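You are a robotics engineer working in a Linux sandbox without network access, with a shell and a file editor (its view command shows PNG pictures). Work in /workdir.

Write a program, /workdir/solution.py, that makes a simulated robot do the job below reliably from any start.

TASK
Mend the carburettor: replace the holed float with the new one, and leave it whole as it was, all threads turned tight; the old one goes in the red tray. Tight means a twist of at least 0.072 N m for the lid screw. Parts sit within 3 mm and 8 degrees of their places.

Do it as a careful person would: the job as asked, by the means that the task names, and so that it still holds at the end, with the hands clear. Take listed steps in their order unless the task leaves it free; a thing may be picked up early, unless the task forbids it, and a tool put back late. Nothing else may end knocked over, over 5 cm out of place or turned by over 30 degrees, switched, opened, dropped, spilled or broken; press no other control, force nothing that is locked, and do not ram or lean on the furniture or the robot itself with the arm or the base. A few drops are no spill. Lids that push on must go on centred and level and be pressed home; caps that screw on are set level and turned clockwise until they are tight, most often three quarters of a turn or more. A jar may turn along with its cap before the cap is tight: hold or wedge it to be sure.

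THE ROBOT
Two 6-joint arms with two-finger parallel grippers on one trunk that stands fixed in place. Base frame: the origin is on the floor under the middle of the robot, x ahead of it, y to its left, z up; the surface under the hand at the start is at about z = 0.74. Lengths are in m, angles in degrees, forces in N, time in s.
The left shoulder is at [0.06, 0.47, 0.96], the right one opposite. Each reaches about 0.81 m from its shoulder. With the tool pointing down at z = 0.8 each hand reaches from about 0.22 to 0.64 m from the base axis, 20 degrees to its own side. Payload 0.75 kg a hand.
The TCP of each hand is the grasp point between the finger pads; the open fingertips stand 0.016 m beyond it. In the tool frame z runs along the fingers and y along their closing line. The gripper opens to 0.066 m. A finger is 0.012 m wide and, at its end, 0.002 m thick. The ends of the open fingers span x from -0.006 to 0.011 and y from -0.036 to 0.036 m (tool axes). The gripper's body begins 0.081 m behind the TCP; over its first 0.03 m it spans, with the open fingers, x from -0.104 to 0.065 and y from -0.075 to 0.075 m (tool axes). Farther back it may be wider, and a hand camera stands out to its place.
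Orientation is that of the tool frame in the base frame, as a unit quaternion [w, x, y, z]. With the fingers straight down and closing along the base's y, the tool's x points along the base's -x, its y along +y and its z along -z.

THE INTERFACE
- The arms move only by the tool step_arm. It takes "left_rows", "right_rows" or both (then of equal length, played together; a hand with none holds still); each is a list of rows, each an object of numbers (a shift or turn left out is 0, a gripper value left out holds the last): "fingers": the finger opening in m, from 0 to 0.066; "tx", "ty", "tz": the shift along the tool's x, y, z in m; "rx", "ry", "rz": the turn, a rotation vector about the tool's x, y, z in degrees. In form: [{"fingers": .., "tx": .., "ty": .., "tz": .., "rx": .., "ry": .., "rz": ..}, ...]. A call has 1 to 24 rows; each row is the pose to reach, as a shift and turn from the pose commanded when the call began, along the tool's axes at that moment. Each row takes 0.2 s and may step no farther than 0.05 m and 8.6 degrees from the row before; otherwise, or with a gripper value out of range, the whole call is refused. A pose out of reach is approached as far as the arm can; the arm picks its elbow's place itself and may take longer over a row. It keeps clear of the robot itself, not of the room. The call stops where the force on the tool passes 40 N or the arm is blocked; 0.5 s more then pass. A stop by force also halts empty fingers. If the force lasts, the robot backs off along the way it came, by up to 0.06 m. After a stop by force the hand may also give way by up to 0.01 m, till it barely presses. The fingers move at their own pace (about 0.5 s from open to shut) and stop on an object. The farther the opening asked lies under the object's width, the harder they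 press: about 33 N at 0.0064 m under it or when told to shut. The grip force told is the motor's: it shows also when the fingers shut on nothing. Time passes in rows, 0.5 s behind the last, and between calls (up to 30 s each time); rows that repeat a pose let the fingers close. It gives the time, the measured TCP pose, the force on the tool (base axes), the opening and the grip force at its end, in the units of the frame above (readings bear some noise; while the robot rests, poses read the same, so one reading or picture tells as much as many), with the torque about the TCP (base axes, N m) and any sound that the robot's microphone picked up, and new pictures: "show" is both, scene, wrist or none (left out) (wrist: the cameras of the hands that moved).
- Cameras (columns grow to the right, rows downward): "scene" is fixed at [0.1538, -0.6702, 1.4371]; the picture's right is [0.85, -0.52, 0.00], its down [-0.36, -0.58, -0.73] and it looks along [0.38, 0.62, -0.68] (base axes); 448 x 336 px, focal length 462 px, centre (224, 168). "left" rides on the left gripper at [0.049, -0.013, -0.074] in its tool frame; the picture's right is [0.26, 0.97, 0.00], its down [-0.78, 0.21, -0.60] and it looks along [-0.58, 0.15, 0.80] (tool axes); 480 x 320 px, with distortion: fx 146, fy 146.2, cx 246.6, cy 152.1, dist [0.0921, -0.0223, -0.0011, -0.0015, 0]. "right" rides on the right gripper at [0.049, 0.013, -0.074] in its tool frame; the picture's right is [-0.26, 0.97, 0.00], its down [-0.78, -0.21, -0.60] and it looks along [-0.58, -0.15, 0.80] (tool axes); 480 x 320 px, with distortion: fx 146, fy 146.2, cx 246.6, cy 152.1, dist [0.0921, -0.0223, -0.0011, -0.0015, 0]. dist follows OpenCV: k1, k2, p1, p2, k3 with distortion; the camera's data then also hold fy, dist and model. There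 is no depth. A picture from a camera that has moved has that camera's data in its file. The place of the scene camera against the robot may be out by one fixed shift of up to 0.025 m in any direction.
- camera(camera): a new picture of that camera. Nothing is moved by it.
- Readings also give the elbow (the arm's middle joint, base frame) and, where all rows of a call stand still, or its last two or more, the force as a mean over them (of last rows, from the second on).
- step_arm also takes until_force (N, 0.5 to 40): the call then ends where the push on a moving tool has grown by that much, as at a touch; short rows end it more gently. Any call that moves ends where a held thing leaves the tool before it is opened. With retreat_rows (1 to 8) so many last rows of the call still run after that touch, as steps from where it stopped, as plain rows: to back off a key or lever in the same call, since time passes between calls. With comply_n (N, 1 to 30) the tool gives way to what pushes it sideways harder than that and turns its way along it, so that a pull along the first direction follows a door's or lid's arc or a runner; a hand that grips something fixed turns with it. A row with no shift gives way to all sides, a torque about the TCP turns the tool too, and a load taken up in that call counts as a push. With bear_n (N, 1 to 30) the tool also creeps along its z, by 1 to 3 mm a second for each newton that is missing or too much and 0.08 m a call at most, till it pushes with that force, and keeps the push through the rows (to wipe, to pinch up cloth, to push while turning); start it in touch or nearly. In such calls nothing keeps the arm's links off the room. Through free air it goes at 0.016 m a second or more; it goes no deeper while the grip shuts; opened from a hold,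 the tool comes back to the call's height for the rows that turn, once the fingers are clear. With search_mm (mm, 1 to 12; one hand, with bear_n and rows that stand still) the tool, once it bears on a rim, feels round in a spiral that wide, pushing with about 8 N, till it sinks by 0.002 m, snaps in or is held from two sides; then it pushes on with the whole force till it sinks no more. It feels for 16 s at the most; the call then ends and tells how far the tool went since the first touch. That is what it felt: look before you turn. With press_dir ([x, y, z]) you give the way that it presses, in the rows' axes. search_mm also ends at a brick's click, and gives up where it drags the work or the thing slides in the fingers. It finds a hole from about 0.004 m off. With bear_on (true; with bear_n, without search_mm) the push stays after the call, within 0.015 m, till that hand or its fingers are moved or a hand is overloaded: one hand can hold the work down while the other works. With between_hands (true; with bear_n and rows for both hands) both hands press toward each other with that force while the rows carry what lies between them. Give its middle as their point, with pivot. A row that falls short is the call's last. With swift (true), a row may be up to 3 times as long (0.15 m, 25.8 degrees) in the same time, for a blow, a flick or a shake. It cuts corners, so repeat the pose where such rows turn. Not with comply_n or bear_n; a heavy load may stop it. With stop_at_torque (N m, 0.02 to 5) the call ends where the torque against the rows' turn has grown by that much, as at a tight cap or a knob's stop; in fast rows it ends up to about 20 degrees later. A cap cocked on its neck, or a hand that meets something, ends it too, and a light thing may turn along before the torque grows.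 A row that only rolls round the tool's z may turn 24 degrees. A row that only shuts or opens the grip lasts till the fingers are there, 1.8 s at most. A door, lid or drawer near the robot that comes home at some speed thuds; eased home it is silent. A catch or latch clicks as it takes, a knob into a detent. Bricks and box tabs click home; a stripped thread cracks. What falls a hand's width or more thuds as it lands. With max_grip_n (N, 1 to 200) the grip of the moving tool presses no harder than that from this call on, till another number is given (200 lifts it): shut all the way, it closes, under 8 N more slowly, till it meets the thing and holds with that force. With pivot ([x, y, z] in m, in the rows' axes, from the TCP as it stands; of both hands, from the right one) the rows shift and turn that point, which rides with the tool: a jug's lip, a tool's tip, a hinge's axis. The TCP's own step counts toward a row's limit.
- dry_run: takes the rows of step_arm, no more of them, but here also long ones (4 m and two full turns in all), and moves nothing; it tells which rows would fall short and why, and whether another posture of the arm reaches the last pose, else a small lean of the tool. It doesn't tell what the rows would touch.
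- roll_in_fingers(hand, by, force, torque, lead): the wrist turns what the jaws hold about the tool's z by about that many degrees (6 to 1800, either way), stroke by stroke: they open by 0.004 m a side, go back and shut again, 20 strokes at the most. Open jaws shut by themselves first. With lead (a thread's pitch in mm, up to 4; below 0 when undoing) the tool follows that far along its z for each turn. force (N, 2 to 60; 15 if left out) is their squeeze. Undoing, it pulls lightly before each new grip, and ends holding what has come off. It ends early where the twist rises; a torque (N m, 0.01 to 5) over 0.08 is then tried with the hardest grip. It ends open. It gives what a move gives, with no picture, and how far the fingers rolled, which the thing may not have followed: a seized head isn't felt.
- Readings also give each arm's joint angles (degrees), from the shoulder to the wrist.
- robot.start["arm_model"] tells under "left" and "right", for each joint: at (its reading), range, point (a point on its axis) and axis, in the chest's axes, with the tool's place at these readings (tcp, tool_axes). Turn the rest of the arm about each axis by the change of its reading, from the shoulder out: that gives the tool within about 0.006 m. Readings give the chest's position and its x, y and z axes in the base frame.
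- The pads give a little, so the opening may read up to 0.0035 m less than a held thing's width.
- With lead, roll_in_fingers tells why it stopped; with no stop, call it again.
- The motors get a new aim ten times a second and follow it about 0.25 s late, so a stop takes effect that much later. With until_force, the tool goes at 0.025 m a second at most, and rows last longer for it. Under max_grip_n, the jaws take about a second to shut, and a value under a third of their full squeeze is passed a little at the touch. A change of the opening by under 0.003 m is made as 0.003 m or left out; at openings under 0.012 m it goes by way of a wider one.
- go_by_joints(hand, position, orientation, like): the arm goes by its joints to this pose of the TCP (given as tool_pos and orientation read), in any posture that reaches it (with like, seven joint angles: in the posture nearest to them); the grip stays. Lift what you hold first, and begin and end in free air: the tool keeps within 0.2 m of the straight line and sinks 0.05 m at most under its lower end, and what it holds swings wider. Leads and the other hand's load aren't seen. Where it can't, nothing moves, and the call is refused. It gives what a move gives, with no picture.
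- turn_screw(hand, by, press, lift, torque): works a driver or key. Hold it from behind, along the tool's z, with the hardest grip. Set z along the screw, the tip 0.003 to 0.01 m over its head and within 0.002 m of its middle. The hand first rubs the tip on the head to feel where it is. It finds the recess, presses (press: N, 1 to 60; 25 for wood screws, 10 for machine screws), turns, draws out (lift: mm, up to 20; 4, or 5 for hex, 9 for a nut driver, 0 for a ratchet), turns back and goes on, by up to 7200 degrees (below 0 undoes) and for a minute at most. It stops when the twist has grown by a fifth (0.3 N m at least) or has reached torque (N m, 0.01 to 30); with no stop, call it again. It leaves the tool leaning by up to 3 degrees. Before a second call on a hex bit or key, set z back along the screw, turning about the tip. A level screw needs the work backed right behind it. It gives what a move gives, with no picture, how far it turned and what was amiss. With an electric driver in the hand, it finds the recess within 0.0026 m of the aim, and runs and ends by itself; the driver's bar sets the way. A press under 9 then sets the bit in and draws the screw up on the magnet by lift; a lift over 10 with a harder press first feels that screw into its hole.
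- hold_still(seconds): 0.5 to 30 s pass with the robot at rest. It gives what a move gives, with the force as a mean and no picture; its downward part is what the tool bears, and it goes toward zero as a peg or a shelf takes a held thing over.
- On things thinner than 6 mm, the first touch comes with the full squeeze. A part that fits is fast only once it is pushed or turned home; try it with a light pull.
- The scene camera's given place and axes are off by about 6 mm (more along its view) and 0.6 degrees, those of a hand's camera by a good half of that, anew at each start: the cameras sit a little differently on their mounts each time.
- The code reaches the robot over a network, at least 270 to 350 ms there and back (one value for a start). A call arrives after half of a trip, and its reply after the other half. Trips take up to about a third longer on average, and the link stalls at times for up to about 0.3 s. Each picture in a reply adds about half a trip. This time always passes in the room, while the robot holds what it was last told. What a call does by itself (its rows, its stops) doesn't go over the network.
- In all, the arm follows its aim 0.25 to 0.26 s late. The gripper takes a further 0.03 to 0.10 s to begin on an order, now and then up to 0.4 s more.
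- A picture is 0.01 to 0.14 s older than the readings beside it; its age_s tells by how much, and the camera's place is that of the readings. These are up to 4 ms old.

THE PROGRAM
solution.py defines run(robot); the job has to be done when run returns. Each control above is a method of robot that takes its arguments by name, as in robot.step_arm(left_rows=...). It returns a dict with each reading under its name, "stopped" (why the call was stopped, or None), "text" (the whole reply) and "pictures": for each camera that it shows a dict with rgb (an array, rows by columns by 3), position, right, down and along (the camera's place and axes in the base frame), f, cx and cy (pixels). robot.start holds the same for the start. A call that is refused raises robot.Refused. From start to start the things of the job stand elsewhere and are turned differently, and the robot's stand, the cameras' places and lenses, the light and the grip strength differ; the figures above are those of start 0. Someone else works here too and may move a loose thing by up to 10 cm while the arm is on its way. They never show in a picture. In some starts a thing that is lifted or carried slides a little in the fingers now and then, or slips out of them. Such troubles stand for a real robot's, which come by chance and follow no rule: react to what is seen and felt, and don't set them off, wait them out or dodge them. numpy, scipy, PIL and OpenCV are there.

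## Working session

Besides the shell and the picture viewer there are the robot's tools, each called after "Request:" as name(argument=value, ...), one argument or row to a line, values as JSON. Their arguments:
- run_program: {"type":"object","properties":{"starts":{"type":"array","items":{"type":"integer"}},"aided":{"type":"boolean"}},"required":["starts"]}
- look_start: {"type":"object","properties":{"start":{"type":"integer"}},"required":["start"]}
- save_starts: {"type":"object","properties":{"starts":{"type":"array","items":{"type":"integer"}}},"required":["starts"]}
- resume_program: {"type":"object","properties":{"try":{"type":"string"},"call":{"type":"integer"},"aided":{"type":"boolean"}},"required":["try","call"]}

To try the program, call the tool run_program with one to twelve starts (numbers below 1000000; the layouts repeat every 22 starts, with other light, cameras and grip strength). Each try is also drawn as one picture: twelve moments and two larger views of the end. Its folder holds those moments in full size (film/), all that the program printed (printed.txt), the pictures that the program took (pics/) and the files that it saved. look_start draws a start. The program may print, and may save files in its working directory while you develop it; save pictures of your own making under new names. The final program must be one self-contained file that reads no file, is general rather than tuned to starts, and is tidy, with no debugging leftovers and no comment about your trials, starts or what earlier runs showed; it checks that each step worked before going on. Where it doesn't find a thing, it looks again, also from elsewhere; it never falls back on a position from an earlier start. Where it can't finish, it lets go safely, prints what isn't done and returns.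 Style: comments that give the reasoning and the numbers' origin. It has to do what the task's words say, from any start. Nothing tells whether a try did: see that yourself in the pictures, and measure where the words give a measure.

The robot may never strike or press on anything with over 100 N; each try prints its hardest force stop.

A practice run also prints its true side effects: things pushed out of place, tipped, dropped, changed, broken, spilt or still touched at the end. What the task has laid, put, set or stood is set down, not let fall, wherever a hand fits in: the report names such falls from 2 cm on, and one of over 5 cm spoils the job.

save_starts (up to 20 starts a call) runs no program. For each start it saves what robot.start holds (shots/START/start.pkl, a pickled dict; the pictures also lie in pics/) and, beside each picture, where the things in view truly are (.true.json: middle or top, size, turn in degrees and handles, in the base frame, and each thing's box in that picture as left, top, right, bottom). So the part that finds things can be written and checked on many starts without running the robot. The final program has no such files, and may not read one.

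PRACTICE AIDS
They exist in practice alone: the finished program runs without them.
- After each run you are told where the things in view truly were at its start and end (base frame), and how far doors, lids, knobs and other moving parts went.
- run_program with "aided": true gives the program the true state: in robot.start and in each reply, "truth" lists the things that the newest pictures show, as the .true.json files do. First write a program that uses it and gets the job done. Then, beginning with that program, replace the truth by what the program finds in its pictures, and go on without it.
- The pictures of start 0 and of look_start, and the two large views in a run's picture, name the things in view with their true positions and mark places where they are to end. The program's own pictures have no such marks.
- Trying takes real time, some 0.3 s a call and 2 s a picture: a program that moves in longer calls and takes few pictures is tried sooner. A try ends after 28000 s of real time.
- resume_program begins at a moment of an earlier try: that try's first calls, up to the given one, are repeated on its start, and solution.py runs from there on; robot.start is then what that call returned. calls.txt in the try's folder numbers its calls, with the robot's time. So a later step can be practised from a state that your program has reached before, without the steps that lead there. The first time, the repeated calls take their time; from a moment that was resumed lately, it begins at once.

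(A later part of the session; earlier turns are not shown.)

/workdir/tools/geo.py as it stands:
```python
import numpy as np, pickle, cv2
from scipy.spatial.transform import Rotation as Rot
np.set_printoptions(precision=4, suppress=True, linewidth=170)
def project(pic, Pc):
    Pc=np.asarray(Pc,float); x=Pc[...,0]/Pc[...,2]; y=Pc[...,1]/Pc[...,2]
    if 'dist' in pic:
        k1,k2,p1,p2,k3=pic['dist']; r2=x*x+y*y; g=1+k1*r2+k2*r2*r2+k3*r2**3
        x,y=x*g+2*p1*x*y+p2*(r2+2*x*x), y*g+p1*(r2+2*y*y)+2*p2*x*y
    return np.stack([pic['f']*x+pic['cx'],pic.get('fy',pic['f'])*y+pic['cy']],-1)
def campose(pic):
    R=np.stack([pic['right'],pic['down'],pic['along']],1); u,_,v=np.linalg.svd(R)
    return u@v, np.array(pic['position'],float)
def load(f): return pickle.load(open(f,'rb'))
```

View /workdir/view/a.png

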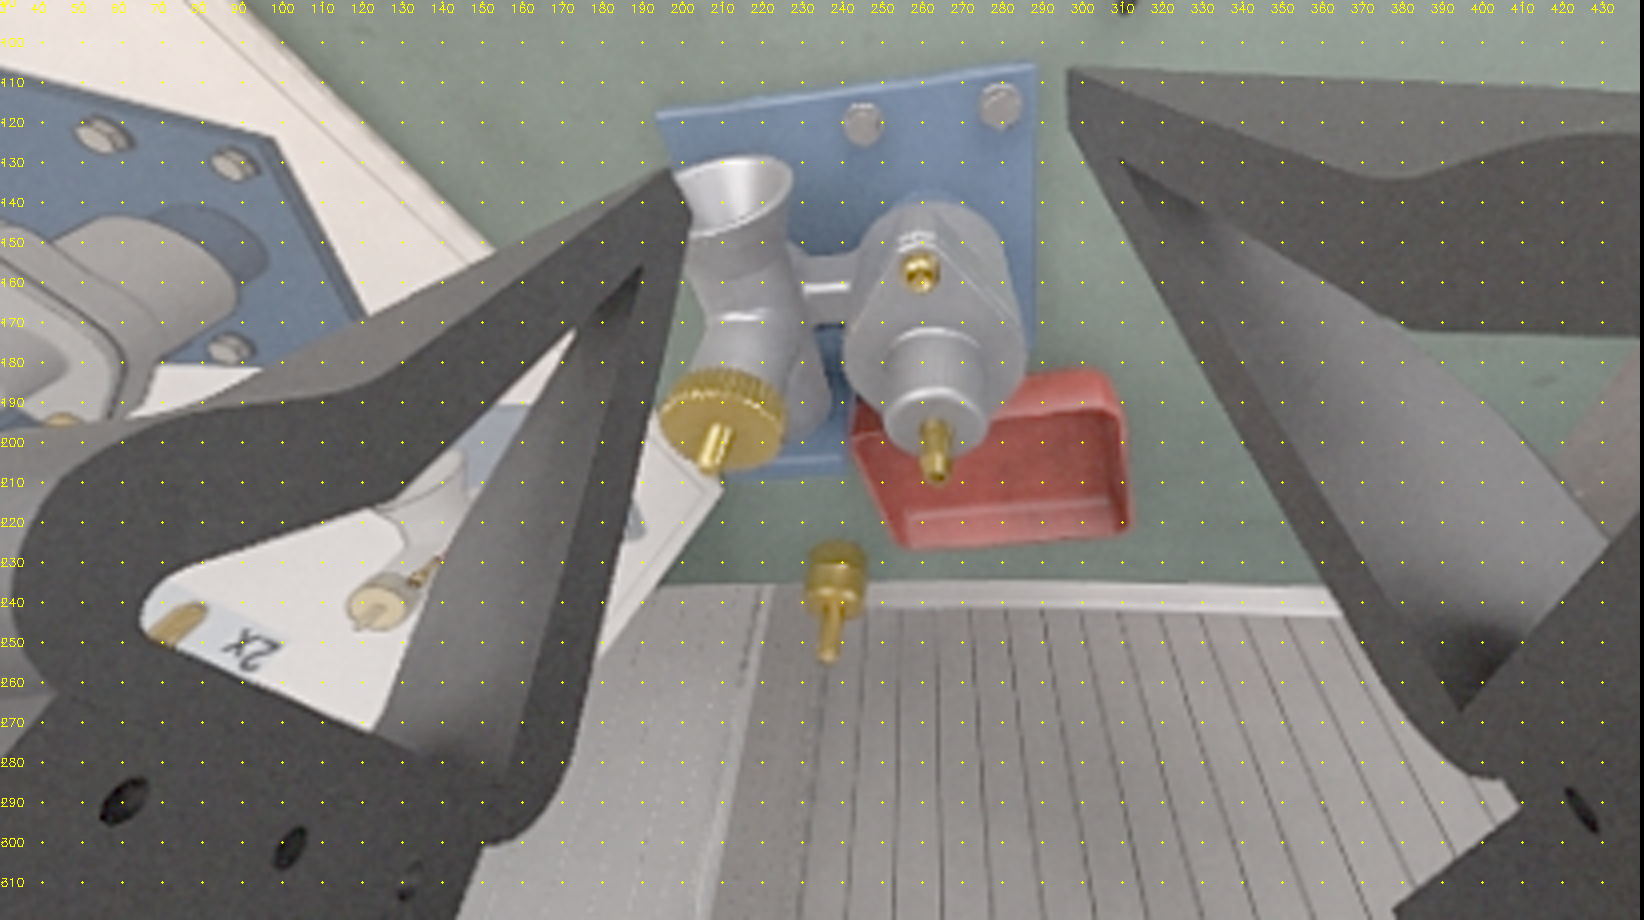

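View /workdir/view/b.png

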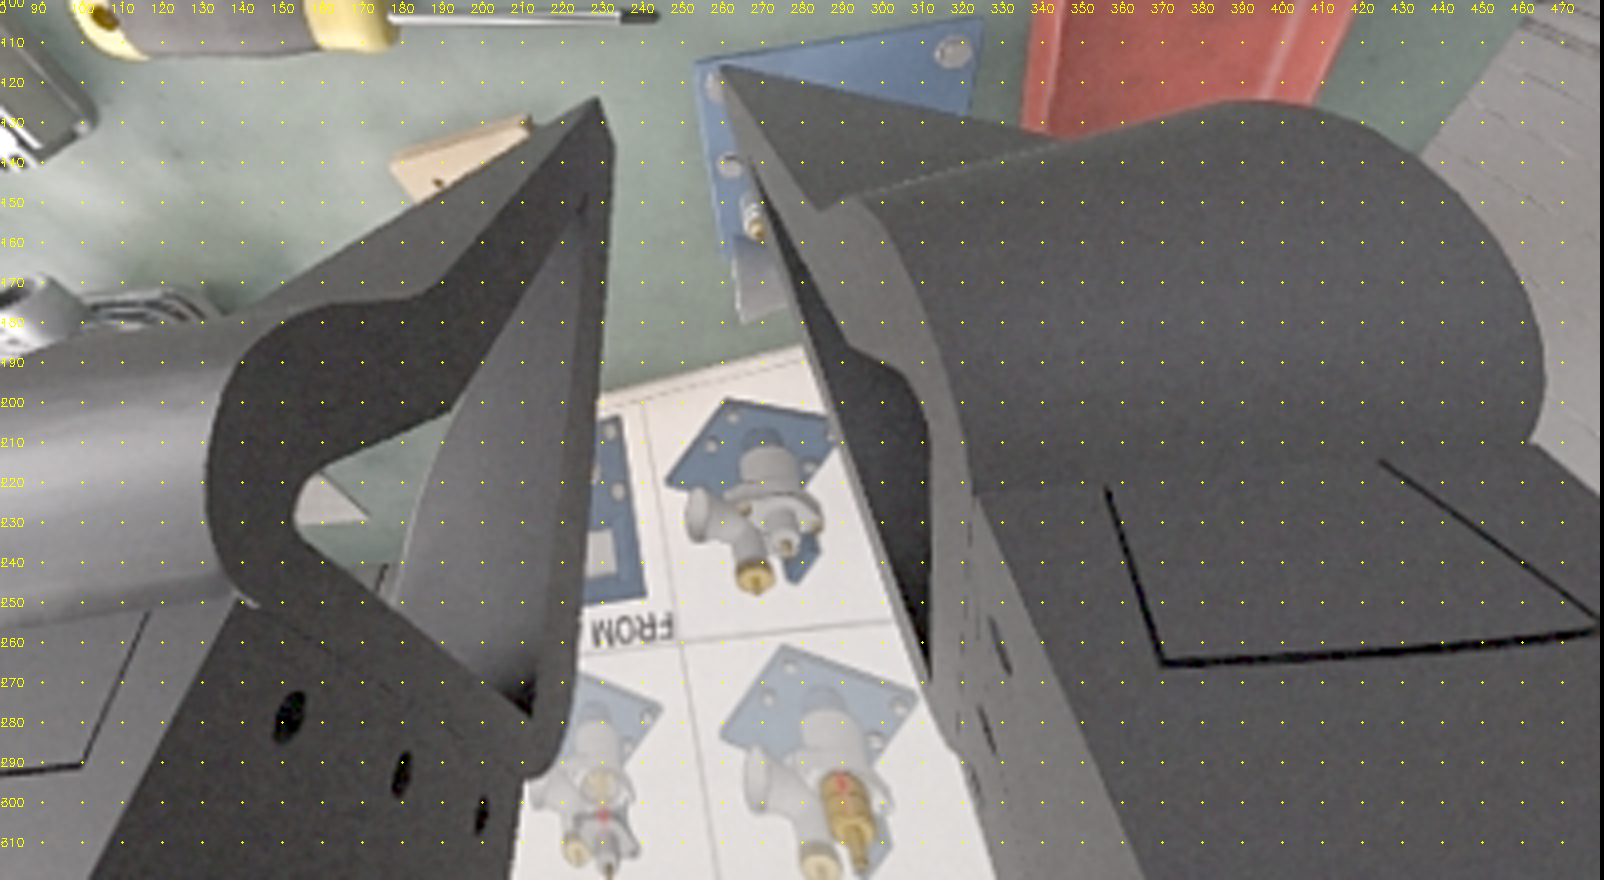

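View /workdir/view/c.png

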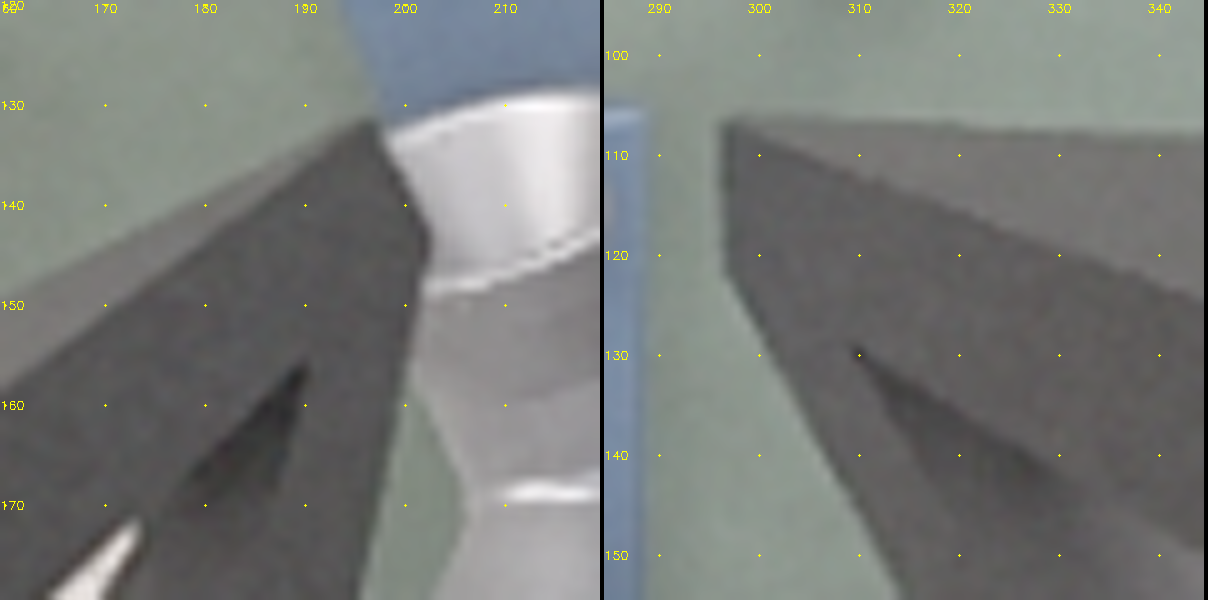

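```bash
cd /workdir; cat > tools/fing0.py <<'E'
from geo import *
from scipy.optimize import least_squares
d=load('/workdir/runs/004_start1/fing20.pkl'); pic=d['pic']
print([load(f'/workdir/runs/004_start1/fing{w}.pkl')['reply']['right_gripper_width'] for w in ('66','50','35','20','08','00')], d['reply'].keys())
R0=np.array([[-0.2565,0.9665,0],[0,0,0],[-0.5765,-0.153,0.8026]]); R0[1]=np.cross(R0[2],R0[0]); R0=R0.T; u,_,v=np.linalg.svd(R0); R0=u@v
t0=np.array([.0485,.0125,-.074])
obs=[(.0659,-1,0,[(196,131),(160,149),(122,168.5),(95,181)]),(.0659,-1,1,[(196.7,131.2),(202.5,143.5)]),(.0659,-1,2,[(202.5,143.5),(195.3,180),(179,253),(175,270)]),
(.0659,1,0,[(298,106.2),(344,108),(436,112.5)]),(.0659,1,1,[(296.3,107),(296.3,121.5)]),(.0659,1,2,[(296.3,122),(314,154.5),(361,236)]),
(.02,-1,0,[(228.7,123.5),(183,150),(145,174)]),(.02,-1,1,[(228.7,123.5),(233,135.5)]),(.02,-1,2,[(233,136),(229.3,198),(224.5,258)]),
(.02,1,0,[(259.3,115.7),(321,128.5),(337,132.5)]),(.02,1,2,[(280,185),(311,270)])]
K=np.array([[pic['f'],0,pic['cx']],[0,pic['fy'],pic['cy']],[0,0,1]])
def ray(uv):
    n=cv2.undistortPoints(np.array(uv,float).reshape(-1,1,2),K,pic['dist']).reshape(-1,2); return np.c_[n,np.ones(len(n))]
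def lines(x):
    return [(np.array([x[0],x[1],.016]),np.array([x[2],x[3],-.02])),(np.array([.006,x[4],x[5]]),np.array([-.006,x[6],x[7]])),(np.array([x[8],x[9],.016]),np.array([x[10],x[11],-.04]))]
x0=np.array([.006,.002,.015,.02,0,.016,0,.016,-.006,0,-.006,0])
def res(x):
    R=R0@Rot.from_rotvec(x[12:15]).as_matrix(); t=t0+x[15:]; L=lines(x); r=[]
    for w,s,k,uv in obs:
        a,b=[((p+[0,w/2,0])*[1,s,1]-t)@R for p in L[k]]
        n=np.cross(a,b); n/=np.linalg.norm(n[:2]); r+=list(ray(uv)@n*146)
    r+=list(x[12:15]/0.006*.3)+list(x[15:]/0.003*.3)+[(x[5]-.016)*3e3,(x[8]+.006)*3e3,(x[7]-.016)*300,(x[4]-x[6])*300]
    return np.array(r)
s=least_squares(res,np.r_[x0,np.zeros(6)]); print(s.fun)
for l in lines(s.x): print(np.array(l)*1000)
print(np.degrees(s.x[12:15]),s.x[15:]*1000)
E
cd tools; python3 fing0.py
```

```text
Traceback (most recent call last):
  File "/workdir/tools/fing0.py", line 4, in <module>
    print([load(f'/workdir/runs/004_start1/fing{w}.pkl')['reply']['right_gripper_width'] for w in ('66','50','35','20','08','00')], d['reply'].keys())
           ~~~~~~~~~~~~~~~~~~~~~~~~~~~~~~~~~~~~~~~~~~~~~~~~~~~~~~^^^^^^^^^^^^^^^^^^^^^^^
KeyError: 'right_gripper_width'
```

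```bash
cd /workdir/tools; sed -i "s/\['reply'\]\['right_gripper_width'\]/['last']['right_gripper_width']/" fing0.py; python3 fing0.py; python3 -c "
from geo import *
d=load('/workdir/runs/004_start1/fing20.pkl'); print(d['reply']['text']); print(d['last']['text'])"
```

```text
[0.066, 0.05, 0.035, 0.02, 0.008, 0.0] dict_keys(['stopped', 'text', 'taken', 'truth'])
[-0.149   0.0916 -0.3738  0.3935 -0.2946  0.2454  0.076  -0.1484  0.0808  0.2289 -0.1618 -0.4098  0.2168 -0.3869  0.186   0.024   0.189   0.1322 -0.4984  0.6616 -0.4711
 -0.1425 -0.0421  0.5361 -0.2218 -0.1397  0.1686 -0.3898  0.2547  0.2772 -0.2897 -0.0537  0.3768 -0.1965 -0.6896 -0.0834  0.0581  0.0254  0.0234 -0.1807  0.0611]
[[  2.9544   1.0215  16.    ]
 [ 10.2476  16.9725 -20.    ]]
[[ 6.      0.3169 16.0085]
 [-6.      0.1132 15.3975]]
[[ -5.9922  -0.4012  16.    ]
 [-28.2528   6.2004 -40.    ]]
[-0.0616  0.4318 -0.2252] [-6.896  -0.8338  0.5814]
taken
time: 12.1
left_tool_pos: [0.2994, 0.2011, 0.9987]
left_orientation: [-0.002, 0.002, 1.0, -0.001]
left_ft_force: [3.0, -5.8, 1.1]
left_mean force: [3.95, -5.47, 1.03]
left_wrist_torque: [0.09, -0.07, 0.09]
left_gripper_width: 0.066
left_grasp_force: 0.1
left_joint angles: [48.2, 1.3, 0.0, 100.2, 0.3, 78.6, 47.9]
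left_elbow: [0.104, 0.42, 1.259]
right_tool_pos: [0.3853, -0.1394, 0.9026]
right_orientation: [0.001, 0.002, 1.0, 0.002]
right_ft_force: [-2.1, -2.5, 1.0]
right_mean force: [-2.36, -2.61, 0.95]
right_wrist_torque: [-0.06, -0.01, -0.08]
right_gripper_width: 0.02
right_grasp_force: 0.1
right_joint angles: [45.4, 25.2, 0.0, 85.1, 0.1, 69.5, 45.5]
right_elbow: [0.1869, -0.3409, 1.2061]
right joints allow a turn about the tool's z of: [130.0, -220.0]
chest position: [-0.0, 0.0, 0.96]
chest axes: [[1.0, 0.0, 0.0], [0.0, 1.0, 0.0], [0.0, 0.0, 1.0]]
```

```bash
cd /workdir; ls . tools exp runs; cat > tools/fing1.py <<'E'
from geo import *
import glob
from scipy.optimize import least_squares
from scipy.sparse import lil_matrix
def nominal(h):
    s=1 if h=='right' else -1
    r=np.array([-0.2565*s,0.9665,0]); a=np.array([-0.5765,-0.153*s,0.8026])
    R=np.stack([r,np.cross(a,r),a],1); u,_,v=np.linalg.svd(R)
    return u@v,np.array([.0486,.0125*s,-.0741])
sets=[]
for s in range(20):
    d=load(f'/workdir/shots/{s}/start.pkl')
    for h in ('left','right'): sets.append(dict(name=f's{s}{h[0]}',h=h,ims=[(d['pictures'][h],d[h+'_gripper_width'])]))
for s,h in ((1,'right'),(2,'left'),(6,'right'),(12,'right')):
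    S=[x for x in sets if x['name']==f's{s}{h[0]}'][0]
    for w in ('66','50','35','20'):
        d=load(f'/workdir/runs/004_start{s}/fing{w}.pkl'); S['ims'].append((d['pic'],d['last'][h+'_gripper_width']))
def lines(x):
    return [(np.array([x[0],x[1],.016]),np.array([x[2],x[3],-.02])),(np.array([.006,x[4],x[5]]),np.array([-.006,x[6],x[7]])),(np.array([x[8],x[9],.016]),np.array([x[10],x[11],-.04]))]
x=np.array([2.95+3,1,10.25+3,17,.3,16,.1,15.4,-6+3,-.4,-28.25+3,6.2])/1000
TS=[np.linspace(.08,.75,14),None,np.linspace(.04,.75,20)]
def samples(x,w,fix=None):
    L=lines(x); P=[];T=[];K=[];S=[]
    for s in (-1,1):
        for k,(a,b) in enumerate(L):
            ts=TS[k] if k!=1 else (0.006-np.linspace(fix[0]-.002,fix[1]+.002,4))/.012
            p=(a+np.outer(ts,b-a)+[0,w/2,0])*[1,s,1]
            P.append(p);T.append(np.tile((b-a)*[1,s,1],(len(ts),1)));K+=[k]*len(ts);S+=[s]*len(ts)
    return np.vstack(P),np.vstack(T),np.array(K),np.array(S)
def cam(h,d):
    R0,t0=nominal(h); return R0@Rot.from_rotvec(d[:3]).as_matrix(),t0+d[3:]
def measure(pic,w,h,d,x,rng,fix):
    R,t=cam(h,d); P,T,K,S=samples(x,w,fix)
    uv=project(pic,(P-t)@R); tv=project(pic,(P+T*.01-t)@R)-uv; tv/=np.linalg.norm(tv,axis=1)[:,None]
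    n=np.c_[-tv[:,1],tv[:,0]]*(np.where(K==0,-1,1)*S*1.0)[:,None]   # outward
    g=np.log(pic['rgb'].astype(np.float32).mean(2)+15) if rng>4 else pic['rgb'].astype(np.float32).mean(2)
    o=np.arange(-rng-2,rng+2.01,.5); pr=0
    for q in (-1,0,1):
        m=(uv[:,None]+n[:,None]*o[None,:,None]+q*tv[:,None]).astype(np.float32)
        pr=pr+cv2.remap(g,m[...,0],m[...,1],cv2.INTER_LINEAR,borderMode=cv2.BORDER_REPLICATE)/3
    D=pr[:,4:]-pr[:,:-4]; o=o[2:-2]; i=np.argmax(D[:,1:-1],1)+1; r=np.arange(len(i))
    a,b,c=D[r,i-1],D[r,i],D[r,i+1]; off=o[i]+.5*np.clip(.5*(a-c)/np.minimum(a-2*b+c,-1e-6),-1,1)
    ok=(b>(.12 if rng>4 else 10))&(np.abs(off)<rng)&(uv[:,0]>3)&(uv[:,0]<476)&(uv[:,1]<316)
    return uv+n*off[:,None],n,ok
def resid(S,d,x,fix):
    R,t=cam(S['h'],d); r=[]
    for (pic,w),(m,n,ok) in zip(S['ims'],S['m']):
        P=samples(x,w,fix)[0]; r.append(((project(pic,(P-t)@R)-m)*n).sum(1)[ok])
    return np.concatenate(r+[d[:3]/.0035*.5,d[3:]/.002*.5])
if __name__=='__main__':
  fix=(x[0],x[8])
  for S in sets:
    S['d']=np.zeros(6)
    for rng in (16,12,8,5,3,2):
        S['m']=[measure(p,w,S['h'],S['d'],x,rng,fix) for p,w in S['ims']]
        S['d']=least_squares(lambda d:resid(S,d,x,fix),S['d'],loss='soft_l1',f_scale=max(.5,rng/6),x_scale=.003).x
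  for it in range(3):
    fix=(x[0],x[8])
    for S in sets: S['m']=[measure(p,w,S['h'],S['d'],x,2,fix) for p,w in S['ims']]
    for gn in range(4):
        n=12+6*len(sets); H=np.zeros((n,n)); g=np.zeros(n)
        for k,S in enumerate(sets):
            r=resid(S,S['d'],x,fix); J=[]
            for j in range(18):
                e=np.zeros(18); e[j]=1e-6; J.append((resid(S,S['d']+e[12:],x+e[:12],fix)-r)/1e-6)
            J=np.array(J).T; w=1/(1+(r/.5)**2); w[-6:]=1; idx=np.r_[:12,12+6*k:18+6*k]
            H[np.ix_(idx,idx)]+=J.T@(J*w[:,None]); g[idx]+=J.T@(r*w)
        H[:12,:12]+=np.eye(12)*100; dx=-np.linalg.solve(H,g); x=x+dx[:12]
        for k,S in enumerate(sets): S['d']=S['d']+dx[12+6*k:18+6*k]
    print(x*1000)
  for S in sets:
    r=resid(S,S['d'],x,fix)[:-6]; print(S['name'],np.degrees(S['d'][:3]).round(2),(S['d'][3:]*1000).round(1),len(r),np.median(abs(r)).round(2),(abs(r)<.7).mean().round(2))
  for l in lines(x): print(np.array(l)*1000)
  pickle.dump((x,{S['name']:S['d'] for S in sets}),open('fing1.pkl','wb'))
E
cd tools; time python3 fing1.py
```

```text
.:
exp
pics
runs
shots
solution.py
start0
tools
view

exp:
e1.py
e2.py
lib.py

runs:
002_start1
003_start0
004_start1
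004_start12
004_start2
004_start6

tools:
ba0.py
fing0.py
geo.py
mont.py
tab.py
zoom.py
[  8.5945   1.5331  15.9684  16.4024   0.3226  16.1468  -0.0059  15.5768  -1.1612   0.0598 -21.0499   5.5265]
[  8.5578   1.8542  15.9584  16.6563   0.324   16.411    0.031   15.8985  -1.28     0.0968 -21.2135   5.5888]
[  8.5117   1.9923  15.9384  16.6681   0.1675  16.027   -0.0859  15.5642  -1.0917  -0.0149 -21.0121   5.4746]
s0l [ 0.07  0.08 -0.05] [-2.8  3.5  0.9] 72 0.08 1.0
s0r [ 0.04  0.04 -0.15] [1.2 3.2 0.3] 73 0.11 0.96
s1l [-0.02  0.05 -0.02] [ 1.1  0.3 -1.1] 71 0.08 1.0
s1r [ 0.05  0.18 -0.19] [-1.8 -0.7  1.3] 275 0.09 0.95
s2l [-0.05  0.01 -0.04] [ 3.9 -1.9 -4.8] 357 0.07 0.97
s2r [-0.01 -0.1   0.39] [-2.2 -0.2 -2. ] 47 0.22 0.85
s3l [-0.14  0.09  0.03] [-0.3 -1.2 -0. ] 72 0.07 1.0
s3r [ 0.18 -0.01  0.43] [ 3.1  3.3 -4.2] 72 0.15 0.94
s4l [-0.03  0.15 -0.07] [ 1.9  0.9 -1.6] 75 0.07 1.0
s4r [ 0.05 -0.01  0.23] [ 1.1 -1.1 -0.3] 60 0.17 0.93
s5l [-0.12  0.14  0.21] [-3.2  3.1  0. ] 71 0.09 0.96
s5r [-0.02  0.29 -0.74] [-1.4 -2.6  7.6] 70 0.21 1.0
s6l [-0.03 -0.01 -0.18] [-0.4  1.9 -1.7] 71 0.08 0.99
s6r [-0.08 -0.02  0.01] [ 1.8 -0.6 -9.9] 361 0.1 0.95
s7l [ 0.02  0.14 -0.05] [1.7 1.5 1. ] 75 0.1 0.99
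s7r [-0.04 -0.    0.25] [-5.5 -1.8  2.5] 75 0.08 1.0
s8l [-0.11  0.07  0.06] [ 3.5 -3.3 -7. ] 70 0.08 0.99
s8r [-0.03  0.3  -0.8 ] [-1.3 -5.   8.8] 69 0.3 0.94
s9l [0.02 0.05 0.06] [ 5.5 -3.4 -2.5] 74 0.06 1.0
s9r [-0.02  0.15  0.1 ] [-3.8  1.2  2.4] 66 0.09 0.94
s10l [-0.01  0.24  0.02] [ 5.3  5.3 -8.3] 76 0.09 1.0
s10r [ 0.06 -0.02  0.14] [ 2.7 -0.8 -1.2] 73 0.07 0.97
s11l [0.04 0.15 0.25] [-0.5  2.5  2.7] 72 0.11 0.99
s11r [-0.   -0.04 -0.28] [-1.8 -0.5 -0.4] 73 0.11 0.99
s12l [-0.05  0.07 -0.08] [-0.4  1.3 -2.6] 76 0.06 1.0
s12r [-0.17 -0.24 -0.09] [-2.5 -1.9 -2.2] 351 0.1 0.99
s13l [-0.07  0.1   0.23] [ 2.3 -0.3 -2.1] 76 0.06 0.99
s13r [-0.03 -0.17  0.18] [ 0.9 -0.1  4.5] 76 0.11 0.97
s14l [-0.01  0.07  0.23] [ 0.9  0.4 -2.5] 76 0.06 1.0
s14r [ 0.08 -0.1  -0.04] [ 5.5  0.2 -3.5] 69 0.1 0.97
s15l [ 0.03 -0.1   0.23] [-4.3 -1.2  3.1] 74 0.07 1.0
s15r [-0.03  0.39 -0.8 ] [-4.  -5.3 11. ] 69 0.27 0.99
s16l [-0.09  0.25 -0.08] [-1.9  6.5  3.4] 74 0.09 0.95
s16r [-0.07  0.35 -0.73] [-2.8 -3.7  7. ] 67 0.27 0.99
s17l [-0.1  -0.15  0.26] [-3.6 -1.   4.1] 74 0.09 0.99
s17r [-0.   -0.04  0.05] [ 1.8 -1.4 -1.7] 61 0.07 0.98
s18l [-0.08  0.37 -0.19] [ 3.4  6.  -6.5] 72 0.12 1.0
s18r [ 0.06  0.23 -0.65] [2.4 1.7 5.9] 69 0.24 0.9
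s19l [-0.02  0.1  -0.12] [-1.1 -1.9 -3.2] 72 0.07 1.0
s19r [0.08 0.02 0.13] [-4.3  0.7  2.6] 55 0.14 0.91
[[  8.5117   1.9923  16.    ]
 [ 15.9384  16.6681 -20.    ]]
[[ 6.      0.1675 16.027 ]
 [-6.     -0.0859 15.5642]]
[[ -1.0917  -0.0149  16.    ]
 [-21.0121   5.4746 -40.    ]]
real	0m8.332s
user	0m7.878s
sys	0m0.213s
```

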